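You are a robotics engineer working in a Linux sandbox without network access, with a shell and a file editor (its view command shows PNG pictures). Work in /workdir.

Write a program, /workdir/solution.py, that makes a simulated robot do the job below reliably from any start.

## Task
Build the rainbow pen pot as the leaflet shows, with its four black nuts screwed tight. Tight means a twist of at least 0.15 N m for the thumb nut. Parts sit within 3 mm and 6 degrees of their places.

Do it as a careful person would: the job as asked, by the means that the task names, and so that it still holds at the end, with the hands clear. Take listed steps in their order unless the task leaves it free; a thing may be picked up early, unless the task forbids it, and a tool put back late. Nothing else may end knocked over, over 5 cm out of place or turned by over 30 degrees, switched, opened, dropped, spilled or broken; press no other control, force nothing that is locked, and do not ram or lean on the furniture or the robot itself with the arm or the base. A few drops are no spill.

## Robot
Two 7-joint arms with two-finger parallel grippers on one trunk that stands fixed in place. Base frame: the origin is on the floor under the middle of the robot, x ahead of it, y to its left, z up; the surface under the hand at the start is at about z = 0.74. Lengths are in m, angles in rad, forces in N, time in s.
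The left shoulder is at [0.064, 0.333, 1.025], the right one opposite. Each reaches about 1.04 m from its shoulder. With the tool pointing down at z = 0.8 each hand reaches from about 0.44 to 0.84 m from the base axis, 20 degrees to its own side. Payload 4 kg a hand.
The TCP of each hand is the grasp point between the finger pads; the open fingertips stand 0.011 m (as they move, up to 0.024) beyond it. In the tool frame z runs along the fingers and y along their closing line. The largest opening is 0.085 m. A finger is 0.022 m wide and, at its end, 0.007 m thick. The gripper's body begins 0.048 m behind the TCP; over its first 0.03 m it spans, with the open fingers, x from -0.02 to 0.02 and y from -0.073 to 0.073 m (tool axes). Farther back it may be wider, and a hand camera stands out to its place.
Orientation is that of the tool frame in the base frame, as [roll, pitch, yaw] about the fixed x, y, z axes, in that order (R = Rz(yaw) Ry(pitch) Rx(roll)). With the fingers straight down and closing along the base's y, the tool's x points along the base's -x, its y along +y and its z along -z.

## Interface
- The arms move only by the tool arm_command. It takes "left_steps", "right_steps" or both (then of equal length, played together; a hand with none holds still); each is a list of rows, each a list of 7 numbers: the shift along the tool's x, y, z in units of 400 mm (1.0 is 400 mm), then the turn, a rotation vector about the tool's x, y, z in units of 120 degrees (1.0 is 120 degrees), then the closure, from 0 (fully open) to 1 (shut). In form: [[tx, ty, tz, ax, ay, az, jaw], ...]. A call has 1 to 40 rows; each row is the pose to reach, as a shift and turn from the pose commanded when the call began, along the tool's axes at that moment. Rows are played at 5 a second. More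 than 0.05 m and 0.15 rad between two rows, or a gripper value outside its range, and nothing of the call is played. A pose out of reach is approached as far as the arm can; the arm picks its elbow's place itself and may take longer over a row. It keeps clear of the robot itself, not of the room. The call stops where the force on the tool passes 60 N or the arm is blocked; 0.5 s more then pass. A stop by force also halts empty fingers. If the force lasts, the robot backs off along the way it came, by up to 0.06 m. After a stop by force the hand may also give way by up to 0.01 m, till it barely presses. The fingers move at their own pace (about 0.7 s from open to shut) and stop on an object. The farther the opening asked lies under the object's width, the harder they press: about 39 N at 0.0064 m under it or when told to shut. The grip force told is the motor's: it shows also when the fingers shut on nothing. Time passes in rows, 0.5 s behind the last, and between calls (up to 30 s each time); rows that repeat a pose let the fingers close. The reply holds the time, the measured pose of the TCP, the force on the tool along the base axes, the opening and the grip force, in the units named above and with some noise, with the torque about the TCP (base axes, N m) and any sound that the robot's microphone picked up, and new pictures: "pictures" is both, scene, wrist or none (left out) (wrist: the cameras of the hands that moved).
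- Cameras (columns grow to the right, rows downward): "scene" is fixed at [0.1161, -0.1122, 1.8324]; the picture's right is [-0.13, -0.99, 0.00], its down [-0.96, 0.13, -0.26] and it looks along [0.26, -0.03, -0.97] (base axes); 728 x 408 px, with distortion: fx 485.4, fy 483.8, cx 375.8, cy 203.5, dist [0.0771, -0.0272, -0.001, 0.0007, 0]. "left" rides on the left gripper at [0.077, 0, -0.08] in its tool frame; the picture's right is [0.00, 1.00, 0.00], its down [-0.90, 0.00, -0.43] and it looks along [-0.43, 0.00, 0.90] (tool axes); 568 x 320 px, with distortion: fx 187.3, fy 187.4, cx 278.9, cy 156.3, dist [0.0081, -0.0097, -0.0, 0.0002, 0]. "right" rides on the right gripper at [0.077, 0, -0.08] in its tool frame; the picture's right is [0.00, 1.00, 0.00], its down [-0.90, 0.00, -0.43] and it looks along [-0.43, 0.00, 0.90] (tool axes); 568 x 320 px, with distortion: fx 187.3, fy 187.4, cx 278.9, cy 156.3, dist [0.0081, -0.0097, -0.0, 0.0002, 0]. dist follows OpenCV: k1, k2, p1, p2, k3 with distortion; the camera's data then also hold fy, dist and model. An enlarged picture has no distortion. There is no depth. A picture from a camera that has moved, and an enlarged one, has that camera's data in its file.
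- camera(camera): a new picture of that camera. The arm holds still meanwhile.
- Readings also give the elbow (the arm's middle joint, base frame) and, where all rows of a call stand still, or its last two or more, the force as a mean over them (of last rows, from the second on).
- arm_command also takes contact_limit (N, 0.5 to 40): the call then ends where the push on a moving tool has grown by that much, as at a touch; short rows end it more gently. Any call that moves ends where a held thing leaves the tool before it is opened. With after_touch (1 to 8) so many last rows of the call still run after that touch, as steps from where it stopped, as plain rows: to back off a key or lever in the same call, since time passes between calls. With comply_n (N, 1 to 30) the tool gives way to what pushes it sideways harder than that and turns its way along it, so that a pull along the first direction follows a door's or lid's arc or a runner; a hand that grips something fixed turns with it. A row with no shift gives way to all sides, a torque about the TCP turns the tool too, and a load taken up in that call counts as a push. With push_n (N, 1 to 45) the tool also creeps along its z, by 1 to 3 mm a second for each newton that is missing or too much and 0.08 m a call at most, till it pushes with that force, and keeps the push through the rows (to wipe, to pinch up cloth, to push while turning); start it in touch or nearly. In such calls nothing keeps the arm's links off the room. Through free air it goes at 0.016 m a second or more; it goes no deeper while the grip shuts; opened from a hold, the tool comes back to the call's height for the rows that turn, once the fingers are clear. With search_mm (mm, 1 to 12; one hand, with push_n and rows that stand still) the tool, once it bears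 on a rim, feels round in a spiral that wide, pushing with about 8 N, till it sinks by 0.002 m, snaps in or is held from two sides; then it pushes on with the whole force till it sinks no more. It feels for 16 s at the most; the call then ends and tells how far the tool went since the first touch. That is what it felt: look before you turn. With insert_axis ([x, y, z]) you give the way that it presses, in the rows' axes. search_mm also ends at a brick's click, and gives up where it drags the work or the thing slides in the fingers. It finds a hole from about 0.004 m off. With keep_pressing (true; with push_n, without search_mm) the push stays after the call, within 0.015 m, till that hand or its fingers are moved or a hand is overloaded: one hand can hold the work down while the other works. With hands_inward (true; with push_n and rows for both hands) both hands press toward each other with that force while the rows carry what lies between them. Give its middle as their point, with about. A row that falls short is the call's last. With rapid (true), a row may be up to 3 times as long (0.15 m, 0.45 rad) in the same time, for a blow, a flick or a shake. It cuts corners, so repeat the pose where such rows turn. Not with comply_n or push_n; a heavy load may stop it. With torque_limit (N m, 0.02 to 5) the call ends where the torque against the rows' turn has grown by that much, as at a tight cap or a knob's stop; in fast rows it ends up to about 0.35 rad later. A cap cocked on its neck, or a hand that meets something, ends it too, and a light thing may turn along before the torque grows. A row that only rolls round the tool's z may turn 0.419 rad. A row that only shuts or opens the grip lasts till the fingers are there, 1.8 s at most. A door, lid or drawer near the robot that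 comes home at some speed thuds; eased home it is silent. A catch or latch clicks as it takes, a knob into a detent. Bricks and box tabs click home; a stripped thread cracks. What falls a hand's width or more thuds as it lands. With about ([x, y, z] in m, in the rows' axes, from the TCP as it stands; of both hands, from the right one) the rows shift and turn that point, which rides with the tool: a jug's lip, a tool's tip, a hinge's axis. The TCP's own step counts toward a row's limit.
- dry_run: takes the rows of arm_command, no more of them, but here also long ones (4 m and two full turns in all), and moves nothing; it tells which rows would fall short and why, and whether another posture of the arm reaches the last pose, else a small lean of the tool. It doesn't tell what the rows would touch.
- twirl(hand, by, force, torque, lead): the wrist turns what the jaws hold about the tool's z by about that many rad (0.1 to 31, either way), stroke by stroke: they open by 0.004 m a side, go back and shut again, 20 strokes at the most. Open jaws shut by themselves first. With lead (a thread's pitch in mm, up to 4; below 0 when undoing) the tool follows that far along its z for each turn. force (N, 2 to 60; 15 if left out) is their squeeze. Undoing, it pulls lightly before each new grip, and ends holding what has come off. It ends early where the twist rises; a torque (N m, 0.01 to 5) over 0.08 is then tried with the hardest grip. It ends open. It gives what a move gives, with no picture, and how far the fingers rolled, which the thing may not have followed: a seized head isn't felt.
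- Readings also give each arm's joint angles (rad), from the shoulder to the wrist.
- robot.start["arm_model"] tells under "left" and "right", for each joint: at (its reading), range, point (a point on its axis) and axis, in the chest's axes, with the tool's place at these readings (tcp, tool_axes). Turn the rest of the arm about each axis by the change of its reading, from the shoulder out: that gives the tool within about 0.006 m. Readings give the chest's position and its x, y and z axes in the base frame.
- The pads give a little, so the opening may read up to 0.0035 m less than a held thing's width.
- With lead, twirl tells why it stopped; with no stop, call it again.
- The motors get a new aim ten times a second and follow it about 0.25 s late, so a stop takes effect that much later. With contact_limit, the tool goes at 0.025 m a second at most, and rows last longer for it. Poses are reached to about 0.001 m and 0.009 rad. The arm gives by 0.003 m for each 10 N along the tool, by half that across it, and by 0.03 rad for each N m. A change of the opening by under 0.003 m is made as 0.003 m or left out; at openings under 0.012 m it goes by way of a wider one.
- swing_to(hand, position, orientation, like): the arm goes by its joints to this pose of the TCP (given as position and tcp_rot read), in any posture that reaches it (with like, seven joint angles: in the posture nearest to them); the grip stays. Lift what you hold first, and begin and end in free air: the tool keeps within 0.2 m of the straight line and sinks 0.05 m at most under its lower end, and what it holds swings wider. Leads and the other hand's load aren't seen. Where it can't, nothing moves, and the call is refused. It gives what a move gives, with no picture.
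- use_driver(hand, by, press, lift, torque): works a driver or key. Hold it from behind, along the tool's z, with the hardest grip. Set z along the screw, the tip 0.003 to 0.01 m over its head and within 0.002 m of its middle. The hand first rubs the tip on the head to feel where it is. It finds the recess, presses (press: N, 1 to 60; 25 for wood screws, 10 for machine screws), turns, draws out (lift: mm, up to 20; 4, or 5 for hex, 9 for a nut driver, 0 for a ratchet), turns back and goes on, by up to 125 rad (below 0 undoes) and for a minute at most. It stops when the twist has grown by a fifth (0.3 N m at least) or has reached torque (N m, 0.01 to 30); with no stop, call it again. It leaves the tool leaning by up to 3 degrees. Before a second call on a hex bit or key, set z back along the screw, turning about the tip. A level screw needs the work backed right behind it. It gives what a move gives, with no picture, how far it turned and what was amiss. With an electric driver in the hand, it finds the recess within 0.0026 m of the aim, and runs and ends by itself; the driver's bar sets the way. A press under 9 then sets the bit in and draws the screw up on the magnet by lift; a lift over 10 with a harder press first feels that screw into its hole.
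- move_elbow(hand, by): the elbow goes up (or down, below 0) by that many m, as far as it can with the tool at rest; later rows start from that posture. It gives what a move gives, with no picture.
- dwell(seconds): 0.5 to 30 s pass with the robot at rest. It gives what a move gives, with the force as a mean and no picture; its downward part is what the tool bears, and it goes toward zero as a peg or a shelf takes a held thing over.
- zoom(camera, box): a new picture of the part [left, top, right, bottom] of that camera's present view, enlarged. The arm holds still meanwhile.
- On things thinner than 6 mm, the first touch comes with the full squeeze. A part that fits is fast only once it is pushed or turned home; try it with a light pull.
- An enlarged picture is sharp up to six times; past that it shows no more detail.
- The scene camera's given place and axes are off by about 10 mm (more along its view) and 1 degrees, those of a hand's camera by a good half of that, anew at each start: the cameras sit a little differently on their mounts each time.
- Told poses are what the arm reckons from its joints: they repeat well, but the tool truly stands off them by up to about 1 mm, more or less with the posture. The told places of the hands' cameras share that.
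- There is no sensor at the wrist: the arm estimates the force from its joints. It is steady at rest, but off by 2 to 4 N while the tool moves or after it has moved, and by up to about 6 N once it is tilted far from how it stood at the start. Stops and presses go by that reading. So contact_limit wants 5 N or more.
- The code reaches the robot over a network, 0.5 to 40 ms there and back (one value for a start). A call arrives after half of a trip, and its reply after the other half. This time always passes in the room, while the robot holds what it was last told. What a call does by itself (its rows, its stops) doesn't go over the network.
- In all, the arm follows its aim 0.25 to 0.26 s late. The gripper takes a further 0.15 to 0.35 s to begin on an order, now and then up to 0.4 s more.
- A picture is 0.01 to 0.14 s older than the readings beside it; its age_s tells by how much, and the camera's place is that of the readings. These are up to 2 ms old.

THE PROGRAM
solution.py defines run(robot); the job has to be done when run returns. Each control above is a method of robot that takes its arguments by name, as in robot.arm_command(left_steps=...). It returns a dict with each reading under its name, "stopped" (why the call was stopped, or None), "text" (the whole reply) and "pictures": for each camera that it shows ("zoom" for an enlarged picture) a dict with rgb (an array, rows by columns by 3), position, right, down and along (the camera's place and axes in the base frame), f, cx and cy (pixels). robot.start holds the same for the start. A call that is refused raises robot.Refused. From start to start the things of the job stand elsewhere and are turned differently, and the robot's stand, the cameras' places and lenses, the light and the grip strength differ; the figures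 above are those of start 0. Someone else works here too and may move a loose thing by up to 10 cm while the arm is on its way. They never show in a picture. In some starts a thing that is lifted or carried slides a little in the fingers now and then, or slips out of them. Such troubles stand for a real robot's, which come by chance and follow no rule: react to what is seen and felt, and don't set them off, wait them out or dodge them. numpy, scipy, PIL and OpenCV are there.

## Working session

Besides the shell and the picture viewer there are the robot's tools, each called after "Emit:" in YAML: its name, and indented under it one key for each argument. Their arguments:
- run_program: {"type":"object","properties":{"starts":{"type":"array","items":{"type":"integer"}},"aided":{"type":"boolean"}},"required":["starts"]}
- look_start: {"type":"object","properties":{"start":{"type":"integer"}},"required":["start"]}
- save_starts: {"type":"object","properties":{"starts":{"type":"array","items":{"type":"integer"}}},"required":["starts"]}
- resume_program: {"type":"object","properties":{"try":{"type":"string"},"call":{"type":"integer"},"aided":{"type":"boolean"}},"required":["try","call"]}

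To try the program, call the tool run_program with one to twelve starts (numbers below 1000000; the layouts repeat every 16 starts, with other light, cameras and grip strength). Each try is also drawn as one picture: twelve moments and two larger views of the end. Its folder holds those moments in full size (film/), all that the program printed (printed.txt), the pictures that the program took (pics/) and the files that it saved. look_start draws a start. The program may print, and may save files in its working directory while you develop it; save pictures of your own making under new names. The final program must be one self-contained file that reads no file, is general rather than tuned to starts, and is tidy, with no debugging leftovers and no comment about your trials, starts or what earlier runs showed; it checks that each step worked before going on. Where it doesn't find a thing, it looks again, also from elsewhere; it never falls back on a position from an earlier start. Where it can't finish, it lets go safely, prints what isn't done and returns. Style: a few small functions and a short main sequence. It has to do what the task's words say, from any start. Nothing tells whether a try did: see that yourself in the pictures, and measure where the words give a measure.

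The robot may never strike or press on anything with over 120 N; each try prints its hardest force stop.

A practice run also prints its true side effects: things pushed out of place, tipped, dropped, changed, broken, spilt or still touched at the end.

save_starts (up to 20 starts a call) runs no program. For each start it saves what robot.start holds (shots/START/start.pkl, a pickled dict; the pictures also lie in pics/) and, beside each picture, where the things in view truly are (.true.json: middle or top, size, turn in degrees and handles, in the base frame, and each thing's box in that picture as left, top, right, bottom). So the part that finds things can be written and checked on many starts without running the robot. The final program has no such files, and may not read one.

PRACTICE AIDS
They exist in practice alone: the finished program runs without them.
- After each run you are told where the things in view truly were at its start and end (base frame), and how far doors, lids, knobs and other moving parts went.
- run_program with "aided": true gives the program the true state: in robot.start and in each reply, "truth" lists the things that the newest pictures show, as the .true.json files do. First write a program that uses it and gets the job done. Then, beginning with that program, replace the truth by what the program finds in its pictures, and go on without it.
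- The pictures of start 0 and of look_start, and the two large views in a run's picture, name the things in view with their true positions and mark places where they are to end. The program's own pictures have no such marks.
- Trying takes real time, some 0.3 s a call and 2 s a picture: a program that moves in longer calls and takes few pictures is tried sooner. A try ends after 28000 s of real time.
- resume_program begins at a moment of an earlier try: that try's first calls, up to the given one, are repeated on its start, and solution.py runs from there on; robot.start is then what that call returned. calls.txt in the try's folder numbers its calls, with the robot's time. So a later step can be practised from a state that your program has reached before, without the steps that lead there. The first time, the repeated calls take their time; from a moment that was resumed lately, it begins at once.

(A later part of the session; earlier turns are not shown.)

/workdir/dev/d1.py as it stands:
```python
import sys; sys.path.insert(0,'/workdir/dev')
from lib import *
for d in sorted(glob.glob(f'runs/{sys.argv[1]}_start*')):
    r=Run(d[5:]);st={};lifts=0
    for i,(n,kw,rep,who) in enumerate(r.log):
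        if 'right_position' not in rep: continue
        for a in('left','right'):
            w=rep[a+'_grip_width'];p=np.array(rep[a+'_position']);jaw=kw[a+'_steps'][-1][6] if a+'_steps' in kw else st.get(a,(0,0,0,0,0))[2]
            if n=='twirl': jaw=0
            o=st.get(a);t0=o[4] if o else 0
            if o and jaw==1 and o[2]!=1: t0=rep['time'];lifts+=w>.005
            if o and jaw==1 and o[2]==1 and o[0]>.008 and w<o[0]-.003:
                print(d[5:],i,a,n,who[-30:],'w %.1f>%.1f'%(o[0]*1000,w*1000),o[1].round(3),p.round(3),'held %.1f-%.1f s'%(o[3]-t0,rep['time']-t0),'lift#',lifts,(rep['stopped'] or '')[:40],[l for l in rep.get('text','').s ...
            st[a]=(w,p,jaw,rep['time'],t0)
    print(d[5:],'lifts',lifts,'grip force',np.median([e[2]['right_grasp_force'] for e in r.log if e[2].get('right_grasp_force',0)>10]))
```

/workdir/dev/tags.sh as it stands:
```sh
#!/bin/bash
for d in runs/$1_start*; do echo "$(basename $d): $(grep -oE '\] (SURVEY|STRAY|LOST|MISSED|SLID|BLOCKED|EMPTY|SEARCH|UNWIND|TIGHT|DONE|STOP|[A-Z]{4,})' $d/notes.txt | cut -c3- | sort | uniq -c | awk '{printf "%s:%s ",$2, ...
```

Emit:
run_program:
  starts: [96,97,98,99,100,101,102,103,108,109,110,111]
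  aided: true

```text
start 96: the program ran to its end; ended at 1022 s after 481 calls; force stops 0; side effects: none; picture: runs/023_start96/film.png
truly, at the start (base frame, m): pot base middle [0.315, -0.173, 0.798], turned -155.0 degrees; drilled stick middle [0.395, -0.476, 0.746], turned -123.0 degrees; drilled stick middle [0.5, 0.085, 0.746], turned 175.0 degrees; drilled stick middle [0.532, -0.19, 0.746], turned -86.0 degrees; drilled stick middle [0.339, -0.032, 0.746], turned -5.0 degrees; drilled stick middle [0.279, -0.554, 0.746], turned -25.0 degrees; drilled stick middle [0.308, -0.306, 0.746], turned -16.0 degrees; barrel bead middle [0.467, 0.147, 0.748], turned -4.0 degrees; barrel bead middle [0.479, -0.113, 0.748], turned 99.0 degrees; barrel bead middle [0.415, 0.219, 0.748], turned -101.0 degrees; barrel bead middle [0.266, 0.05, 0.748], turned -165.0 degrees; drilled stick middle [0.328, 0.212, 0.746], turned 62.0 degrees; drilled stick middle [0.344, 0.085, 0.746], turned 124.0 degrees; drilled stick middle [0.541, -0.034, 0.746], turned -43.0 degrees; drilled stick middle [0.223, 0.032, 0.746], turned -94.0 degrees; drilled stick middle [0.456, -0.263, 0.746], turned -79.0 degrees
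truly, at the end (base frame, m): pot base middle [0.326, -0.174, 0.798], turned -168.0 degrees; drilled stick middle [0.335, -0.215, 0.764], turned -168.0 degrees; drilled stick middle [0.316, -0.132, 0.764], turned -168.0 degrees; drilled stick middle [0.284, -0.183, 0.776], turned -78.0 degrees; drilled stick middle [0.367, -0.165, 0.776], turned 102.0 degrees; drilled stick middle [0.335, -0.215, 0.788], turned 12.0 degrees; drilled stick middle [0.317, -0.132, 0.788], turned 12.0 degrees; barrel bead middle [0.359, -0.123, 0.802], turned -125.0 degrees; barrel bead middle [0.376, -0.207, 0.802], turned 174.0 degrees; barrel bead middle [0.275, -0.141, 0.802], turned -157.0 degrees; barrel bead middle [0.293, -0.225, 0.802], turned -142.0 degrees; drilled stick middle [0.368, -0.165, 0.815], turned 102.0 degrees; drilled stick middle [0.284, -0.183, 0.815], turned 102.0 degrees; drilled stick middle [0.335, -0.216, 0.827], turned 12.0 degrees; drilled stick middle [0.317, -0.132, 0.827], turned -168.0 degrees; drilled stick middle [0.284, -0.183, 0.839], turned 102.0 degrees
The pot is built and its four nuts are tight.
wall 1626 cpu 83

start 97: the program ran to its end; ended at 480 s after 270 calls; force stops 0; side effects: none; picture: runs/023_start97/film.png
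truly, at the start (base frame, m): pot base middle [0.54, -0.242, 0.798], turned -7.0 degrees; drilled stick middle [0.319, -0.285, 0.746], turned -110.0 degrees; drilled stick middle [0.689, -0.122, 0.746], turned -99.0 degrees; drilled stick middle [0.521, -0.542, 0.746], turned 96.0 degrees; drilled stick middle [0.727, 0.062, 0.746], turned -13.0 degrees; drilled stick middle [0.408, -0.332, 0.746], turned -84.0 degrees; drilled stick middle [0.38, -0.52, 0.746], turned -179.0 degrees; barrel bead middle [0.398, -0.066, 0.748], turned 66.0 degrees; barrel bead middle [0.641, -0.109, 0.748], turned -41.0 degrees; barrel bead middle [0.616, -0.061, 0.748], turned -17.0 degrees; barrel bead middle [0.362, 0.024, 0.748], turned 105.0 degrees; drilled stick middle [0.394, -0.173, 0.746], turned -74.0 degrees; drilled stick middle [0.526, 0.146, 0.746], turned 165.0 degrees; drilled stick middle [0.507, -0.112, 0.746], turned -34.0 degrees; drilled stick middle [0.522, 0.013, 0.746], turned 12.0 degrees; drilled stick middle [0.566, -0.38, 0.746], turned 0.0 degrees
truly, at the end (base frame, m): pot base middle [0.539, -0.24, 0.798], turned -7.0 degrees; drilled stick middle [0.534, -0.282, 0.764], turned 173.0 degrees; drilled stick middle [0.545, -0.197, 0.764], turned 173.0 degrees; drilled stick middle [0.582, -0.245, 0.776], turned -97.0 degrees; drilled stick middle [0.496, -0.234, 0.776], turned -97.0 degrees; drilled stick middle [0.534, -0.283, 0.788], turned -7.0 degrees; drilled stick middle [0.546, -0.232, 0.788], turned 159.0 degrees; barrel bead middle [0.398, -0.066, 0.748], turned 66.0 degrees; barrel bead middle [0.641, -0.109, 0.748], turned -41.0 degrees; barrel bead middle [0.616, -0.061, 0.748], turned -17.0 degrees; barrel bead middle [0.362, 0.024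, 0.748], turned 105.0 degrees; drilled stick middle [0.394, -0.173, 0.746], turned -74.0 degrees; drilled stick middle [0.526, 0.146, 0.746], turned 165.0 degrees; drilled stick middle [0.507, -0.112, 0.746], turned -34.0 degrees; drilled stick middle [0.522, 0.013, 0.746], turned 12.0 degrees; drilled stick middle [0.566, -0.38, 0.746], turned 0.0 degrees
Not done: no yellow part could be found and taken
wall 598 cpu 69

start 98: the program ran to its end; ended at 958 s after 466 calls; force stops 0; side effects: none; picture: runs/023_start98/film.png
truly, at the start (base frame, m): pot base middle [0.359, -0.22, 0.798], turned -118.0 degrees; drilled stick middle [0.29, -0.526, 0.746], turned 85.0 degrees; drilled stick middle [0.717, 0.066, 0.746], turned -151.0 degrees; drilled stick middle [0.522, -0.332, 0.746], turned -120.0 degrees; drilled stick middle [0.631, 0.137, 0.746], turned 175.0 degrees; drilled stick middle [0.629, -0.572, 0.746], turned 169.0 degrees; drilled stick middle [0.361, -0.404, 0.746], turned 4.0 degrees; barrel bead middle [0.349, -0.057, 0.748], turned 125.0 degrees; barrel bead middle [0.304, 0.128, 0.748], turned -117.0 degrees; barrel bead middle [0.291, -0.044, 0.748], turned 68.0 degrees; barrel bead middle [0.489, -0.132, 0.748], turned 157.0 degrees; drilled stick middle [0.652, -0.015, 0.746], turned -11.0 degrees; drilled stick middle [0.443, 0.063, 0.746], turned -53.0 degrees; drilled stick middle [0.581, -0.091, 0.746], turned -143.0 degrees; drilled stick middle [0.461, -0.044, 0.746], turned 26.0 degrees; drilled stick middle [0.488, -0.465, 0.746], turned 150.0 degrees
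truly, at the end (base frame, m): pot base middle [0.359, -0.218, 0.798], turned -119.0 degrees; drilled stick middle [0.339, -0.256, 0.764], turned 151.0 degrees; drilled stick middle [0.38, -0.181, 0.764], turned 151.0 degrees; drilled stick middle [0.396, -0.239, 0.776], turned -119.0 degrees; drilled stick middle [0.321, -0.197, 0.776], turned -119.0 degrees; drilled stick middle [0.38, -0.181, 0.788], turned 151.0 degrees; drilled stick middle [0.338, -0.256, 0.788], turned -29.0 degrees; barrel bead middle [0.375, -0.276, 0.802], turned 143.0 degrees; barrel bead middle [0.343, -0.16, 0.802], turned 146.0 degrees; barrel bead middle [0.301, -0.235, 0.802], turned 70.0 degrees; barrel bead middle [0.417, -0.202, 0.802], turned -74.0 degrees; drilled stick middle [0.397, -0.239, 0.815], turned -119.0 degrees; drilled stick middle [0.322, -0.198, 0.815], turned -119.0 degrees; drilled stick middle [0.338, -0.256, 0.827], turned 151.0 degrees; drilled stick middle [0.38, -0.181, 0.827], turned -29.0 degrees; drilled stick middle [0.396, -0.239, 0.839], turned -119.0 degrees
The pot is built and its four nuts are tight.
wall 1496 cpu 84

start 99: the program ran to its end; ended at 960 s after 463 calls; force stops 0; side effects: none; picture: runs/023_start99/film.png
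truly, at the start (base frame, m): pot base middle [0.388, -0.176, 0.798], turned 89.0 degrees; drilled stick middle [0.294, -0.643, 0.746], turned -3.0 degrees; drilled stick middle [0.423, 0.076, 0.746], turned -110.0 degrees; drilled stick middle [0.505, -0.402, 0.746], turned 21.0 degrees; drilled stick middle [0.293, -0.054, 0.746], turned -1.0 degrees; drilled stick middle [0.354, -0.351, 0.746], turned 43.0 degrees; drilled stick middle [0.361, -0.439, 0.746], turned -174.0 degrees; barrel bead middle [0.338, 0.141, 0.748], turned 174.0 degrees; barrel bead middle [0.285, 0.141, 0.748], turned 17.0 degrees; barrel bead middle [0.243, 0.039, 0.748], turned 160.0 degrees; barrel bead middle [0.356, 0.199, 0.748], turned 7.0 degrees; drilled stick middle [0.544, -0.145, 0.746], turned -86.0 degrees; drilled stick middle [0.618, 0.079, 0.746], turned 19.0 degrees; drilled stick middle [0.333, 0.034, 0.746], turned 63.0 degrees; drilled stick middle [0.255, -0.132, 0.746], turned 51.0 degrees; drilled stick middle [0.344, -0.512, 0.746], turned 168.0 degrees
truly, at the end (base frame, m): pot base middle [0.389, -0.177, 0.798], turned 84.0 degrees; drilled stick middle [0.384, -0.219, 0.764], turned -5.0 degrees; drilled stick middle [0.393, -0.134, 0.764], turned 174.0 degrees; drilled stick middle [0.431, -0.181, 0.776], turned 84.0 degrees; drilled stick middle [0.346, -0.172, 0.776], turned 84.0 degrees; drilled stick middle [0.393, -0.135, 0.788], turned -6.0 degrees; drilled stick middle [0.385, -0.219, 0.788], turned 174.0 degrees; barrel bead middle [0.427, -0.223, 0.802], turned -171.0 degrees; barrel bead middle [0.342, -0.215, 0.802], turned -25.0 degrees; barrel bead middle [0.35, -0.13, 0.802], turned 86.0 degrees; barrel bead middle [0.435, -0.139,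 0.802], turned -155.0 degrees; drilled stick middle [0.432, -0.181, 0.815], turned -96.0 degrees; drilled stick middle [0.346, -0.173, 0.815], turned 84.0 degrees; drilled stick middle [0.393, -0.134, 0.827], turned -5.0 degrees; drilled stick middle [0.385, -0.219, 0.827], turned -6.0 degrees; drilled stick middle [0.346, -0.173, 0.839], turned -96.0 degrees
The pot is built and its four nuts are tight.
wall 1508 cpu 78

start 100: the program ran to its end; ended at 922 s after 546 calls; force stops 0; side effects: none; picture: runs/023_start100/film.png
truly, at the start (base frame, m): pot base middle [0.455, -0.23, 0.798], turned -90.0 degrees; drilled stick middle [0.447, -0.583, 0.746], turned -4.0 degrees; drilled stick middle [0.6, 0.032, 0.746], turned 81.0 degrees; drilled stick middle [0.579, -0.357, 0.746], turned 54.0 degrees; drilled stick middle [0.443, 0.039, 0.746], turned -2.0 degrees; drilled stick middle [0.313, -0.382, 0.746], turned -48.0 degrees; drilled stick middle [0.455, -0.399, 0.746], turned 164.0 degrees; barrel bead middle [0.469, 0.157, 0.748], turned 25.0 degrees; barrel bead middle [0.35, -0.149, 0.748], turned 49.0 degrees; barrel bead middle [0.599, 0.125, 0.748], turned 141.0 degrees; barrel bead middle [0.321, 0.097, 0.748], turned 176.0 degrees; drilled stick middle [0.454, -0.114, 0.746], turned -8.0 degrees; drilled stick middle [0.264, -0.024, 0.746], turned -83.0 degrees; drilled stick middle [0.579, -0.101, 0.746], turned -64.0 degrees; drilled stick middle [0.433, -0.036, 0.746], turned -16.0 degrees; drilled stick middle [0.593, -0.54, 0.746], turned 0.0 degrees
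truly, at the end (base frame, m): pot base middle [0.456, -0.229, 0.798], turned -91.0 degrees; drilled stick middle [0.456, -0.271, 0.764], turned -1.0 degrees; drilled stick middle [0.456, -0.186, 0.764], turned -1.0 degrees; drilled stick middle [0.499, -0.229, 0.776], turned 89.0 degrees; drilled stick middle [0.414, -0.228, 0.776], turned 89.0 degrees; drilled stick middle [0.456, -0.271, 0.788], turned 0.0 degrees; drilled stick middle [0.457, -0.186, 0.788], turned 180.0 degrees; barrel bead middle [0.499, -0.187, 0.802], turned -106.0 degrees; barrel bead middle [0.413, -0.271, 0.802], turned 45.0 degrees; barrel bead middle [0.498, -0.272, 0.802], turned -174.0 degrees; barrel bead middle [0.414, -0.186, 0.802], turned 107.0 degrees; drilled stick middle [0.263, -0.077, 0.749], turned 82.0 degrees; drilled stick middle [0.413, -0.228, 0.816], turned -90.0 degrees; drilled stick middle [0.579, -0.101, 0.746], turned -64.0 degrees; drilled stick middle [0.433, -0.036, 0.746], turned -16.0 degrees; drilled stick middle [0.593, -0.54, 0.746], turned 0.0 degrees
Not done: no green part could be found and taken
wall 1024 cpu 94

start 101: the program ran to its end; ended at 1050 s after 518 calls; force stops 0; side effects: none; picture: runs/023_start101/film.png
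truly, at the start (base frame, m): pot base middle [0.351, -0.155, 0.798], turned -177.0 degrees; drilled stick middle [0.445, -0.382, 0.746], turned 17.0 degrees; drilled stick middle [0.547, 0.239, 0.746], turned -112.0 degrees; drilled stick middle [0.456, -0.229, 0.746], turned -93.0 degrees; drilled stick middle [0.285, -0.012, 0.746], turned 82.0 degrees; drilled stick middle [0.419, -0.318, 0.746], turned 7.0 degrees; drilled stick middle [0.565, -0.311, 0.746], turned -177.0 degrees; barrel bead middle [0.289, 0.238, 0.748], turned 135.0 degrees; barrel bead middle [0.557, -0.032, 0.748], turned -169.0 degrees; barrel bead middle [0.466, 0.133, 0.748], turned 103.0 degrees; barrel bead middle [0.577, 0.033, 0.748], turned -17.0 degrees; drilled stick middle [0.488, 0.047, 0.746], turned 4.0 degrees; drilled stick middle [0.358, 0.132, 0.746], turned -60.0 degrees; drilled stick middle [0.499, -0.061, 0.746], turned -95.0 degrees; drilled stick middle [0.429, 0.275, 0.746], turned 162.0 degrees; drilled stick middle [0.695, -0.478, 0.746], turned -36.0 degrees
truly, at the end (base frame, m): pot base middle [0.357, -0.155, 0.798], turned 177.0 degrees; drilled stick middle [0.355, -0.198, 0.764], turned -3.0 degrees; drilled stick middle [0.36, -0.112, 0.764], turned 177.0 degrees; drilled stick middle [0.4, -0.158, 0.776], turned -94.0 degrees; drilled stick middle [0.314, -0.153, 0.776], turned 87.0 degrees; drilled stick middle [0.359, -0.113, 0.788], turned -3.0 degrees; drilled stick middle [0.354, -0.197, 0.788], turned 177.0 degrees; barrel bead middle [0.316, -0.11, 0.802], turned 70.0 degrees; barrel bead middle [0.397, -0.2, 0.802], turned -90.0 degrees; barrel bead middle [0.402, -0.115, 0.802], turned -36.0 degrees; barrel bead middle [0.311, -0.195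, 0.802], turned -20.0 degrees; drilled stick middle [0.399, -0.158, 0.815], turned 87.0 degrees; drilled stick middle [0.313, -0.153, 0.815], turned -93.0 degrees; drilled stick middle [0.358, -0.113, 0.827], turned 177.0 degrees; drilled stick middle [0.354, -0.198, 0.827], turned 177.0 degrees; drilled stick middle [0.313, -0.153, 0.839], turned 87.0 degrees
The pot is built and its four nuts are tight.
wall 1668 cpu 84

start 102: the program ran to its end; ended at 475 s after 293 calls; force stops 0; side effects: none; picture: runs/023_start102/film.png
truly, at the start (base frame, m): pot base middle [0.365, -0.119, 0.798], turned 140.0 degrees; drilled stick middle [0.335, -0.443, 0.746], turned -92.0 degrees; drilled stick middle [0.553, 0.071, 0.746], turned 6.0 degrees; drilled stick middle [0.544, -0.195, 0.746], turned 21.0 degrees; drilled stick middle [0.352, -0.002, 0.746], turned 2.0 degrees; drilled stick middle [0.478, -0.597, 0.746], turned 54.0 degrees; drilled stick middle [0.344, -0.317, 0.746], turned 1.0 degrees; barrel bead middle [0.499, 0.139, 0.748], turned 80.0 degrees; barrel bead middle [0.433, 0.139, 0.748], turned 138.0 degrees; barrel bead middle [0.495, 0.006, 0.748], turned 47.0 degrees; barrel bead middle [0.541, -0.011, 0.748], turned -152.0 degrees; drilled stick middle [0.564, -0.074, 0.746], turned 153.0 degrees; drilled stick middle [0.389, 0.2, 0.746], turned 173.0 degrees; drilled stick middle [0.61, 0.199, 0.746], turned -121.0 degrees; drilled stick middle [0.34, 0.076, 0.746], turned 176.0 degrees; drilled stick middle [0.388, -0.494, 0.746], turned -93.0 degrees
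truly, at the end (base frame, m): pot base middle [0.367, -0.114, 0.798], turned 139.0 degrees; drilled stick middle [0.339, -0.146, 0.764], turned -41.0 degrees; drilled stick middle [0.395, -0.083, 0.764], turned -41.0 degrees; drilled stick middle [0.399, -0.142, 0.776], turned 49.0 degrees; drilled stick middle [0.335, -0.086, 0.776], turned 49.0 degrees; drilled stick middle [0.395, -0.082, 0.788], turned -41.0 degrees; drilled stick middle [0.34, -0.147, 0.788], turned -41.0 degrees; barrel bead middle [0.363, -0.054, 0.802], turned -6.0 degrees; barrel bead middle [0.427, -0.11, 0.802], turned -154.0 degrees; barrel bead middle [0.371, -0.174, 0.802], turned 96.0 degrees; barrel bead middle [0.307, -0.118, 0.802], turned -172.0 degrees; drilled stick middle [0.399, -0.142, 0.816], turned -131.0 degrees; drilled stick middle [0.335, -0.086, 0.816], turned -131.0 degrees; drilled stick middle [0.61, 0.199, 0.746], turned -121.0 degrees; drilled stick middle [0.483, -0.239, 0.746], turned 139.0 degrees; drilled stick middle [0.388, -0.494, 0.746], turned -93.0 degrees
Not done: the pot could not be made out
wall 660 cpu 64

start 103: the program ran to its end; ended at 1121 s after 568 calls; force stops 0; side effects: none; picture: runs/023_start103/film.png
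truly, at the start (base frame, m): pot base middle [0.619, -0.26, 0.798], turned -90.0 degrees; drilled stick middle [0.468, -0.49, 0.746], turned 111.0 degrees; drilled stick middle [0.761, 0.166, 0.746], turned -162.0 degrees; drilled stick middle [0.607, -0.392, 0.746], turned 166.0 degrees; drilled stick middle [0.442, -0.218, 0.746], turned -93.0 degrees; drilled stick middle [0.592, -0.6, 0.746], turned -15.0 degrees; drilled stick middle [0.454, -0.371, 0.746], turned -3.0 degrees; barrel bead middle [0.477, 0.071, 0.748], turned -23.0 degrees; barrel bead middle [0.716, -0.173, 0.748], turned -35.0 degrees; barrel bead middle [0.658, -0.09, 0.748], turned -75.0 degrees; barrel bead middle [0.568, 0.052, 0.748], turned 138.0 degrees; drilled stick middle [0.715, -0.014, 0.746], turned -49.0 degrees; drilled stick middle [0.401, 0.061, 0.746], turned 112.0 degrees; drilled stick middle [0.555, -0.133, 0.746], turned 16.0 degrees; drilled stick middle [0.557, -0.005, 0.746], turned 11.0 degrees; drilled stick middle [0.715, -0.421, 0.746], turned 74.0 degrees
truly, at the end (base frame, m): pot base middle [0.617, -0.257, 0.798], turned -93.0 degrees; drilled stick middle [0.615, -0.299, 0.764], turned 176.0 degrees; drilled stick middle [0.62, -0.214, 0.764], turned 177.0 degrees; drilled stick middle [0.575, -0.254, 0.776], turned -94.0 degrees; drilled stick middle [0.66, -0.259, 0.776], turned -94.0 degrees; drilled stick middle [0.615, -0.299, 0.788], turned -4.0 degrees; drilled stick middle [0.62, -0.214, 0.788], turned -3.0 degrees; barrel bead middle [0.577, -0.211, 0.802], turned -77.0 degrees; barrel bead middle [0.657, -0.302, 0.802], turned 14.0 degrees; barrel bead middle [0.662, -0.216, 0.802], turned 158.0 degrees; barrel bead middle [0.572, -0.296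, 0.802], turned -92.0 degrees; drilled stick middle [0.66, -0.259, 0.815], turned 86.0 degrees; drilled stick middle [0.575, -0.254, 0.815], turned 87.0 degrees; drilled stick middle [0.615, -0.3, 0.827], turned -4.0 degrees; drilled stick middle [0.62, -0.214, 0.827], turned -3.0 degrees; drilled stick middle [0.66, -0.259, 0.839], turned 87.0 degrees
The pot is built and its four nuts are tight.
wall 1652 cpu 85

start 108: the program ran to its end; ended at 975 s after 480 calls; force stops 0; side effects: none; picture: runs/023_start108/film.png
truly, at the start (base frame, m): pot base middle [0.499, -0.231, 0.798], turned -93.0 degrees; drilled stick middle [0.54, -0.349, 0.746], turned -174.0 degrees; drilled stick middle [0.704, 0.121, 0.746], turned -107.0 degrees; drilled stick middle [0.373, -0.388, 0.746], turned -28.0 degrees; drilled stick middle [0.371, -0.12, 0.746], turned -48.0 degrees; drilled stick middle [0.648, -0.587, 0.746], turned -155.0 degrees; drilled stick middle [0.43, -0.578, 0.746], turned 134.0 degrees; barrel bead middle [0.488, 0.071, 0.748], turned -88.0 degrees; barrel bead middle [0.597, 0.113, 0.748], turned 138.0 degrees; barrel bead middle [0.559, -0.069, 0.748], turned 47.0 degrees; barrel bead middle [0.536, 0.125, 0.748], turned -60.0 degrees; drilled stick middle [0.67, -0.29, 0.746], turned 66.0 degrees; drilled stick middle [0.395, 0.076, 0.746], turned -88.0 degrees; drilled stick middle [0.667, -0.063, 0.746], turned -112.0 degrees; drilled stick middle [0.503, 0.006, 0.746], turned 35.0 degrees; drilled stick middle [0.609, -0.48, 0.746], turned -174.0 degrees
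truly, at the end (base frame, m): pot base middle [0.505, -0.233, 0.798], turned -98.0 degrees; drilled stick middle [0.5, -0.275, 0.764], turned 172.0 degrees; drilled stick middle [0.511, -0.191, 0.764], turned 173.0 degrees; drilled stick middle [0.463, -0.228, 0.776], turned 82.0 degrees; drilled stick middle [0.548, -0.239, 0.776], turned -98.0 degrees; drilled stick middle [0.511, -0.191, 0.788], turned 172.0 degrees; drilled stick middle [0.5, -0.275, 0.788], turned 172.0 degrees; barrel bead middle [0.468, -0.185, 0.802], turned -143.0 degrees; barrel bead middle [0.542, -0.281, 0.802], turned -161.0 degrees; barrel bead middle [0.457, -0.27, 0.802], turned -70.0 degrees; barrel bead middle [0.553, -0.197, 0.802], turned 160.0 degrees; drilled stick middle [0.548, -0.239, 0.815], turned 82.0 degrees; drilled stick middle [0.463, -0.227, 0.815], turned -98.0 degrees; drilled stick middle [0.5, -0.275, 0.827], turned 172.0 degrees; drilled stick middle [0.511, -0.191, 0.827], turned -8.0 degrees; drilled stick middle [0.548, -0.239, 0.839], turned -98.0 degrees
The pot is built and its four nuts are tight.
wall 1545 cpu 81

start 109: the program ran to its end; ended at 978 s after 478 calls; force stops 0; side effects: none; picture: runs/023_start109/film.png
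truly, at the start (base frame, m): pot base middle [0.518, -0.227, 0.798], turned -91.0 degrees; drilled stick middle [0.459, -0.579, 0.746], turned -88.0 degrees; drilled stick middle [0.392, -0.114, 0.746], turned -25.0 degrees; drilled stick middle [0.64, -0.513, 0.746], turned -161.0 degrees; drilled stick middle [0.427, -0.366, 0.746], turned 0.0 degrees; drilled stick middle [0.532, -0.427, 0.746], turned 78.0 degrees; drilled stick middle [0.682, -0.264, 0.746], turned -85.0 degrees; barrel bead middle [0.405, 0.001, 0.748], turned 97.0 degrees; barrel bead middle [0.526, 0.083, 0.748], turned -66.0 degrees; barrel bead middle [0.669, -0.142, 0.748], turned -58.0 degrees; barrel bead middle [0.427, 0.045, 0.748], turned 67.0 degrees; drilled stick middle [0.512, -0.085, 0.746], turned -121.0 degrees; drilled stick middle [0.614, 0.173, 0.746], turned -1.0 degrees; drilled stick middle [0.433, 0.142, 0.746], turned -6.0 degrees; drilled stick middle [0.623, -0.049, 0.746], turned 164.0 degrees; drilled stick middle [0.507, -0.672, 0.746], turned 103.0 degrees
truly, at the end (base frame, m): pot base middle [0.521, -0.233, 0.798], turned -100.0 degrees; drilled stick middle [0.513, -0.275, 0.764], turned -10.0 degrees; drilled stick middle [0.529, -0.191, 0.764], turned 170.0 degrees; drilled stick middle [0.563, -0.24, 0.776], turned -100.0 degrees; drilled stick middle [0.478, -0.226, 0.776], turned 80.0 degrees; drilled stick middle [0.514, -0.275, 0.788], turned -10.0 degrees; drilled stick middle [0.528, -0.191, 0.788], turned 170.0 degrees; barrel bead middle [0.57, -0.198, 0.802], turned -49.0 degrees; barrel bead middle [0.555, -0.283, 0.802], turned -19.0 degrees; barrel bead middle [0.471, -0.267, 0.802], turned -113.0 degrees; barrel bead middle [0.486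, -0.184, 0.802], turned 9.0 degrees; drilled stick middle [0.479, -0.225, 0.815], turned -100.0 degrees; drilled stick middle [0.563, -0.24, 0.815], turned 80.0 degrees; drilled stick middle [0.513, -0.275, 0.827], turned -10.0 degrees; drilled stick middle [0.528, -0.191, 0.827], turned 170.0 degrees; drilled stick middle [0.478, -0.225, 0.839], turned -100.0 degrees
The pot is built and its four nuts are tight.
wall 1482 cpu 82

start 110: the program ran to its end; ended at 1048 s after 511 calls; force stops 0; side effects: none; picture: runs/023_start110/film.png
truly, at the start (base frame, m): pot base middle [0.53, -0.13, 0.798], turned -144.0 degrees; drilled stick middle [0.327, -0.237, 0.746], turned -100.0 degrees; drilled stick middle [0.663, -0.128, 0.746], turned 95.0 degrees; drilled stick middle [0.642, -0.346, 0.746], turned 148.0 degrees; drilled stick middle [0.354, 0.244, 0.746], turned -26.0 degrees; drilled stick middle [0.387, -0.349, 0.746], turned -19.0 degrees; drilled stick middle [0.495, -0.438, 0.746], turned -73.0 degrees; barrel bead middle [0.472, 0.19, 0.748], turned -89.0 degrees; barrel bead middle [0.552, 0.241, 0.748], turned 51.0 degrees; barrel bead middle [0.671, 0.244, 0.748], turned 166.0 degrees; barrel bead middle [0.368, 0.056, 0.748], turned 69.0 degrees; drilled stick middle [0.65, 0.035, 0.746], turned 124.0 degrees; drilled stick middle [0.522, 0.09, 0.746], turned -145.0 degrees; drilled stick middle [0.753, 0.173, 0.746], turned -57.0 degrees; drilled stick middle [0.421, 0.078, 0.746], turned -83.0 degrees; drilled stick middle [0.628, -0.452, 0.746], turned 10.0 degrees
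truly, at the end (base frame, m): pot base middle [0.535, -0.13, 0.798], turned -145.0 degrees; drilled stick middle [0.511, -0.095, 0.764], turned -145.0 degrees; drilled stick middle [0.56, -0.165, 0.764], turned 35.0 degrees; drilled stick middle [0.501, -0.154, 0.776], turned 125.0 degrees; drilled stick middle [0.57, -0.106, 0.776], turned -55.0 degrees; drilled stick middle [0.56, -0.164, 0.788], turned 35.0 degrees; drilled stick middle [0.511, -0.095, 0.788], turned 35.0 degrees; barrel bead middle [0.546, -0.07, 0.802], turned 171.0 degrees; barrel bead middle [0.525, -0.189, 0.802], turned 40.0 degrees; barrel bead middle [0.594, -0.14, 0.802], turned -136.0 degrees; barrel bead middle [0.476, -0.119, 0.802], turned 81.0 degrees; drilled stick middle [0.5, -0.154, 0.815], turned -55.0 degrees; drilled stick middle [0.57, -0.106, 0.815], turned 125.0 degrees; drilled stick middle [0.559, -0.165, 0.827], turned -145.0 degrees; drilled stick middle [0.511, -0.095, 0.827], turned -145.0 degrees; drilled stick middle [0.5, -0.154, 0.839], turned -55.0 degrees
The pot is built and its four nuts are tight.
wall 1612 cpu 84

start 111: the program ran to its end; ended at 938 s after 441 calls; force stops 0; side effects: none; picture: runs/023_start111/film.png
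truly, at the start (base frame, m): pot base middle [0.418, -0.104, 0.798], turned -167.0 degrees; drilled stick middle [0.485, -0.519, 0.746], turned 178.0 degrees; drilled stick middle [0.568, 0.158, 0.746], turned 84.0 degrees; drilled stick middle [0.49, -0.311, 0.746], turned -4.0 degrees; drilled stick middle [0.335, 0.23, 0.746], turned -106.0 degrees; drilled stick middle [0.73, -0.467, 0.746], turned 87.0 degrees; drilled stick middle [0.349, -0.409, 0.746], turned 106.0 degrees; barrel bead middle [0.397, 0.284, 0.748], turned -123.0 degrees; barrel bead middle [0.5, 0.047, 0.748], turned -141.0 degrees; barrel bead middle [0.688, 0.05, 0.748], turned -30.0 degrees; barrel bead middle [0.529, -0.089, 0.748], turned 27.0 degrees; drilled stick middle [0.471, 0.231, 0.746], turned 171.0 degrees; drilled stick middle [0.591, -0.013, 0.746], turned -167.0 degrees; drilled stick middle [0.621, -0.108, 0.746], turned -113.0 degrees; drilled stick middle [0.431, 0.114, 0.746], turned 21.0 degrees; drilled stick middle [0.46, -0.37, 0.746], turned -10.0 degrees
truly, at the end (base frame, m): pot base middle [0.417, -0.102, 0.798], turned -167.0 degrees; drilled stick middle [0.426, -0.144, 0.764], turned -167.0 degrees; drilled stick middle [0.407, -0.06, 0.764], turned 13.0 degrees; drilled stick middle [0.458, -0.092, 0.776], turned 103.0 degrees; drilled stick middle [0.375, -0.111, 0.776], turned -77.0 degrees; drilled stick middle [0.407, -0.06, 0.788], turned -167.0 degrees; drilled stick middle [0.426, -0.143, 0.788], turned -167.0 degrees; barrel bead middle [0.366, -0.069, 0.802], turned -176.0 degrees; barrel bead middle [0.449, -0.051, 0.802], turned 97.0 degrees; barrel bead middle [0.384, -0.153, 0.802], turned -64.0 degrees; barrel bead middle [0.468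, -0.134, 0.802], turned 129.0 degrees; drilled stick middle [0.375, -0.111, 0.815], turned -78.0 degrees; drilled stick middle [0.459, -0.093, 0.815], turned -78.0 degrees; drilled stick middle [0.426, -0.144, 0.827], turned -168.0 degrees; drilled stick middle [0.408, -0.06, 0.827], turned 13.0 degrees; drilled stick middle [0.375, -0.112, 0.839], turned 102.0 degrees
The pot is built and its four nuts are tight.
wall 1483 cpu 75
```

```bash
cd /workdir
dev/tags.sh 023; python3 dev/d1.py 023 | cut -c1-190 | grep -v "lifts"
```

```text
023_start100: EMPTY:2 LOST:2 SLID:2 STOP:6 STRAY:5 SURVEY:8 TIPPED:9 UNWIND:1 
023_start101: BLOCKED:3 DONE:1 EMPTY:2 SLID:3 STOP:9 SURVEY:3 
023_start102: SEARCH:5 STRAY:1 SURVEY:1 
023_start103: BLOCKED:7 DONE:1 EMPTY:2 MISSED:1 SLID:1 STOP:7 STRAY:2 SURVEY:4 TIPPED:3 
023_start108: BLOCKED:6 DONE:1 EMPTY:1 MISSED:1 STOP:5 STRAY:4 SURVEY:2 
023_start109: DONE:1 DRAG:1 EMPTY:1 MISSED:3 SEARCH:1 SLID:1 STOP:3 STRAY:1 SURVEY:2 
023_start110: DONE:1 EMPTY:2 MISSED:1 SLID:3 STOP:1 STRAY:1 SURVEY:3 
023_start111: DONE:1 SURVEY:1 UNWIND:1 
023_start96: DONE:1 EMPTY:1 MISSED:1 STOP:1 STRAY:2 SURVEY:2 
023_start97: GONE:1 SLID:1 STOP:2 SURVEY:5 
023_start98: DONE:1 EMPTY:1 SLID:1 STOP:3 SURVEY:2 
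023_start99: BLOCKED:2 DONE:1 EMPTY:1 MISSED:1 SLID:3 STOP:4 SURVEY:2 
023_start100 130 right arm_command add/thread_on/carry/move w 18.0>0.0 [ 0.453 -0.399  0.802] [ 0.617 -0.296  0.802] held 1.0-2.9 s lift# 6 stopped in row 7 (right hand): the held  []
023_start100 293 right arm_command thread_on/carry/lift/move w 18.0>0.0 [ 0.453 -0.114  0.803] [ 0.452 -0.115  0.907] held 0.9-2.0 s lift# 14 stopped in row 3 (right hand): the held  []
023_start101 344 right arm_command add/thread_on/carry/move w 18.0>0.0 [ 0.44  -0.319  0.802] [ 0.398 -0.337  0.802] held 0.8-2.1 s lift# 19 stopped in row 4 (right hand): the held  []
023_start101 401 right arm_command add/thread_on/carry/move w 25.2>0.0 [ 0.591 -0.207  0.802] [ 0.508 -0.244  0.802] held 0.8-2.2 s lift# 21 stopped in row 5 (right hand): the held  []
023_start103 233 right arm_command add/thread_on/carry/move w 20.5>0.0 [0.57  0.052 0.803] [ 0.431 -0.208  0.802] held 1.0-3.4 s lift# 10 stopped in row 9 (right hand): the held  []
023_start110 264 left arm_command add/put_down/carry/move w 18.1>0.0 [0.65  0.036 0.802] [0.54  0.04  0.802] held 0.9-2.5 s lift# 14 stopped in row 4 (left hand): the held t []
023_start97 128 right arm_command thread_on/carry/travel/move w 18.0>0.0 [ 0.486 -0.403  0.906] [ 0.534 -0.285  0.906] held 4.9-6.8 s lift# 6 stopped in row 7 (right hand): the held  []
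023_start98 157 right arm_command thread_on/carry/lift/move w 18.0>0.0 [ 0.628 -0.571  0.803] [ 0.628 -0.572  0.848] held 0.9-1.7 s lift# 8 stopped in row 2 (right hand): the held  []
```

```bash
cd /workdir && echo 97; tail -22 runs/023_start97/notes.txt | dev/f 170; echo 102; tail -22 runs/023_start102/notes.txt | dev/f 170; echo 100; tail -50 runs/023_start100/notes.txt | dev/f 150
```

```text
97
[119] posture yellow False [0.087, 0.325]
[119] seen yellow [0.313, -1.469] 1.0
[124] held yellow [0.802, 1.238, 19.598] 0.854 0.018 [([1.7, 0.1, 19.6], 0)]
[128] STOP thread_on/carry/travel/move stopped in row 7 (right hand): the held thing left the tool; the commanded pose is now the measured one
[130] new yellow 0.0 0.653
[132] pot [-0.042, -0.043, 0.844] 0.676
[134] new yellow 0.0 0.697
[136] pot [-1.102, -0.029, -1.295] 0.672
[138] new yellow 0.0 0.679
[138] GONE yellow
[166] SURVEY bebebebeblblgrgrnunununupupuye 15 [0.537, -0.241, 0.749, 0.0, 0.0, 3.018] 722
[166] grip right yellow [0.407, -0.331, 0.765, 4.813, 0.0, 0.0] shift 0.0 cost 0.162 False
[169] posture yellow False [0.113, 0.412]
[169] seen yellow [-0.943, 0.332] 1.0
[174] held yellow [0.186, 1.435, 19.794] 0.854 0.018 [([1.0, -0.2, 19.8], 0)]
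[179] same [0.0, 0.0, 0.0] 0.483
[179] pot [0.213, -0.174, -0.921] 0.797
[181] down 0 [-0.055, -0.028, 0.105]
[184] new yellow 1.0 0.835
[212] SURVEY bebebebeblblgrgrnunununupupu 14 [0.538, -0.241, 0.749, 0.0, 0.0, 3.015] 722
[240] SURVEY bebebebeblblgrgrnunununupupu 14 [0.538, -0.241, 0.749, 0.0, 0.0, 3.015] 722
[269] SURVEY bebebebeblblgrgrnunununupupu 14 [0.538, -0.241, 0.749, 0.0, 0.0, 3.015] 722
102
[254] held green [-1.137, 1.836, 18.803] 0.900 0.018 [([0.3, 0.7, 18.8], 0)]
[260] same [0.0, 0.0, 0.0] 0.636
[260] pot [0.054, 0.046, -1.132] 0.826
[262] down 0 [-0.175, -0.204, 0.196]
[265] new green 1.0 0.858
[265] grip right blue [0.338, 0.074, 0.765, 6.215, 0.0, 0.0] shift 0.0 cost 0.057 False
[267] posture blue False [0.104, 0.306]
[267] seen blue [0.154, 0.65] 1.0
[272] held blue [-1.297, 1.711, 19.294] 1.0 0.018 [([0.8, 0.5, 19.3], 0)]
[278] same [0.0, 0.0, 0.0] 0.623
[278] pot [-3.267, 2.116, 0.037] 0.549
[279] SEARCH [-3.267, 2.116, 0.037]
[281] same [0.0, 0.0, 0.0] 0.626
[281] pot [0.017, -0.032, -0.226] 0.454
[282] SEARCH [0.017, -0.032, -0.226]
[284] same [0.0, 0.0, 0.0] 0.624
[284] pot [-0.132, -0.034, 1.458] 0.508
[285] SEARCH [-0.132, -0.034, 1.458]
[287] same [0.0, 0.0, 0.0] 0.620
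[287] pot [0.092, -0.011, 0.126] 0.482
[288] SEARCH [0.092, -0.011, 0.126]
[288] free 0.961 [0.48, -0.24, 0.746, 0.0, 0.0, 2.422]
100
[322] SURVEY blblgrnununupupu 8 [0.456, -0.229, 0.749, 0.0, 0.0, 3.134] 722
[322] grip right green [0.450, -0.112, 0.765, 6.209, 0.0, 0.0] shift 0.0 cost 0.828 False
[324] posture green True [0.447, 0.125]
[324] TIPPED green [-1.163, 3.317] 0.990
[324] STRAY nut [0.459, -0.046, 3.121] 0.351
[324] grip left green [0.453, -0.109, 0.767, 3.069, -0.199, 0.014] shift 0.0 cost 6.317 False
[328] posture green True [0.474, 0.081]
[328] TIPPED green [2.345, 0.543] 1.0
[333] free 19.533 [0.32, -0.12, 0.749, 0.0, 0.0, 4.070]
[337] STOP add/put_down/lower/move stopped in row 4 (left hand): the force on the tool changed by as much as was asked; the commanded pose now lies on
[340] grip right green [0.32, -0.12, 0.765, 7.211, 0.0, 0.0] shift 0.0 cost 0.000 False
[342] UNWIND left False [-1.073, 0.908, -1.672, 1.581, -2.229, -1.655, 2.278] [0.465, 0.46, 1.0, 0.3, 0.0, 0.0]
[344] swung [-0.325, 0.321, -0.012, 1.623, 0.002, 1.199, 0.014] [0.464, 0.459, 1.000, 0.299, -0.000, -0.004]
[347] STRAY green [0.334, -0.130, 1.000] 0.523
[348] LOST green [0.32, -0.12, 4.070]
[376] SURVEY blblnunununupupu 8 [0.456, -0.229, 0.749, 0.0, 0.0, 3.134] 722
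[404] SURVEY blblgrnunununupupu 9 [0.456, -0.229, 0.749, 0.0, 0.0, 3.134] 722
[404] grip right green [0.333, -0.130, 0.765, 0.994, 0.0, 0.0] shift 0.0 cost 0.111 False
[406] posture green True [0.496, 0.067]
[406] TIPPED green [-1.351, 1.659] 1.0
[406] grip right green [0.332, -0.128, 0.765, 1.001, 0.0, 0.0] shift 0.0 cost 4.027 False
[408] posture green True [0.635, 0.057]
[408] TIPPED green [-0.035, -0.156] 1.0
[413] free 19.663 [0.26, -0.08, 0.749, 0.0, 0.0, 1.500]
[417] STOP add/put_down/lower/move stopped in row 4 (right hand): the force on the tool changed by as much as was asked; the commanded pose now lies o
[420] grip right green [0.26, -0.08, 0.765, 1.500, 0.0, 0.0] shift 0.0 cost 0.010 False
[422] posture green True [0.523, 0.150]
[422] TIPPED green [-14.188, 0.633] 1.0
[422] grip right green [0.245, -0.079, 0.765, 1.474, 0.0, 0.0] shift 0.0 cost 4.007 False
[424] posture green True [1.074, 0.090]
[424] TIPPED green [0.206, -0.044] 1.0
[429] free 19.495 [0.26, -0.08, 0.749, 0.0, 0.0, 1.474]
[434] STOP add/put_down/lower/move stopped in row 4 (right hand): the force on the tool changed by as much as was asked; the commanded pose now lies o
[437] grip right green [0.26, -0.08, 0.765, 1.474, 0.0, 0.0] shift 0.0 cost 0.009 False
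[439] posture green True [0.673, 0.146]
[439] TIPPED green [-8.505, 1.234] 1.0
[439] grip right green [0.251, -0.078, 0.765, 1.471, 0.0, 0.0] shift 0.0 cost 4.008 False
[441] posture green True [0.616, 0.100]
[441] TIPPED green [-0.247, -0.178] 1.0
[446] free 19.483 [0.28, -0.08, 0.749, 0.0, 0.0, 1.471]
[451] STOP add/put_down/lower/move stopped in row 4 (right hand): the force on the tool changed by as much as was asked; the commanded pose now lies o
[454] grip right green [0.28, -0.08, 0.765, 1.471, 0.0, 0.0] shift 0.0 cost 0.011 False
[456] STRAY green [0.261, -0.078, 1.365] 0.420
[457] posture green True [0.769, 0.153]
[457] TIPPED green [-17.276, 2.050] 0.978
[457] grip right green [0.259, -0.100, 0.783, 1.432, -0.062, -0.445] shift 0.035 cost 9.263 False
[460] LOST green [0.262, -0.077, 1.432]
[488] SURVEY blblnununupupu 7 [0.456, -0.229, 0.749, 0.0, 0.0, 3.134] 722
[517] SURVEY blblnunununupupu 8 [0.456, -0.229, 0.749, 0.0, 0.0, 3.134] 722
[545] SURVEY blblnunununupupu 8 [0.456, -0.229, 0.749, 0.0, 0.0, 3.134] 722
```

```bash
cd /workdir && cat dev/h1.py; python3 dev/h1.py 023_start102 278 281 260 265
```

```text
import sys; sys.path.insert(0,'/workdir/dev')
from lib import *
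def held_img(r,i,k=1):
    kept=[x for x in r.kept if x[1]==i]
    v=r.view(i);things=[]
    for t,_,d in kept:
        if t in("pot","new") and not things:
            p=Thing('wood',0,0,0);p.pose=d['pot'][0].copy();p.solids=d['pot'][1]
            h=[]
            if d.get('held'): q=Thing(d['held'][0],0,0,0);q.pose=d['held'][1].copy();h=[q]
            if t=='pot': fit(v,p,p.flat,[5*MM,2*MM,MM],h)
            things.append(p)
        if t=='held':
            q=Thing(d['held'][0],0,0,0);q.pose=d['held'][1].copy();fit(v,q,q.flat,[4*MM,2*MM,MM]);q.score=agreement(v,q);things.append(q)
    return draw(v,things,k),cv2.resize(cmap(v),None,fx=k,fy=k,interpolation=0)
if __name__=='__main__':
    r=Run(sys.argv[1]);rows=[]
    for i in map(int,sys.argv[2:]):
        a,b=held_img(r,i);rows.append(np.hstack([a,b]))
    w=max(x.shape[1] for x in rows)
    cv2.imwrite('v/z.png',np.vstack([cv2.resize(x,(w,int(x.shape[0]*w/x.shape[1]))) for x in rows]))
    print([x.shape for x in rows])
[(319, 1136, 3), (319, 1136, 3), (319, 1136, 3), (319, 1136, 3)]
```

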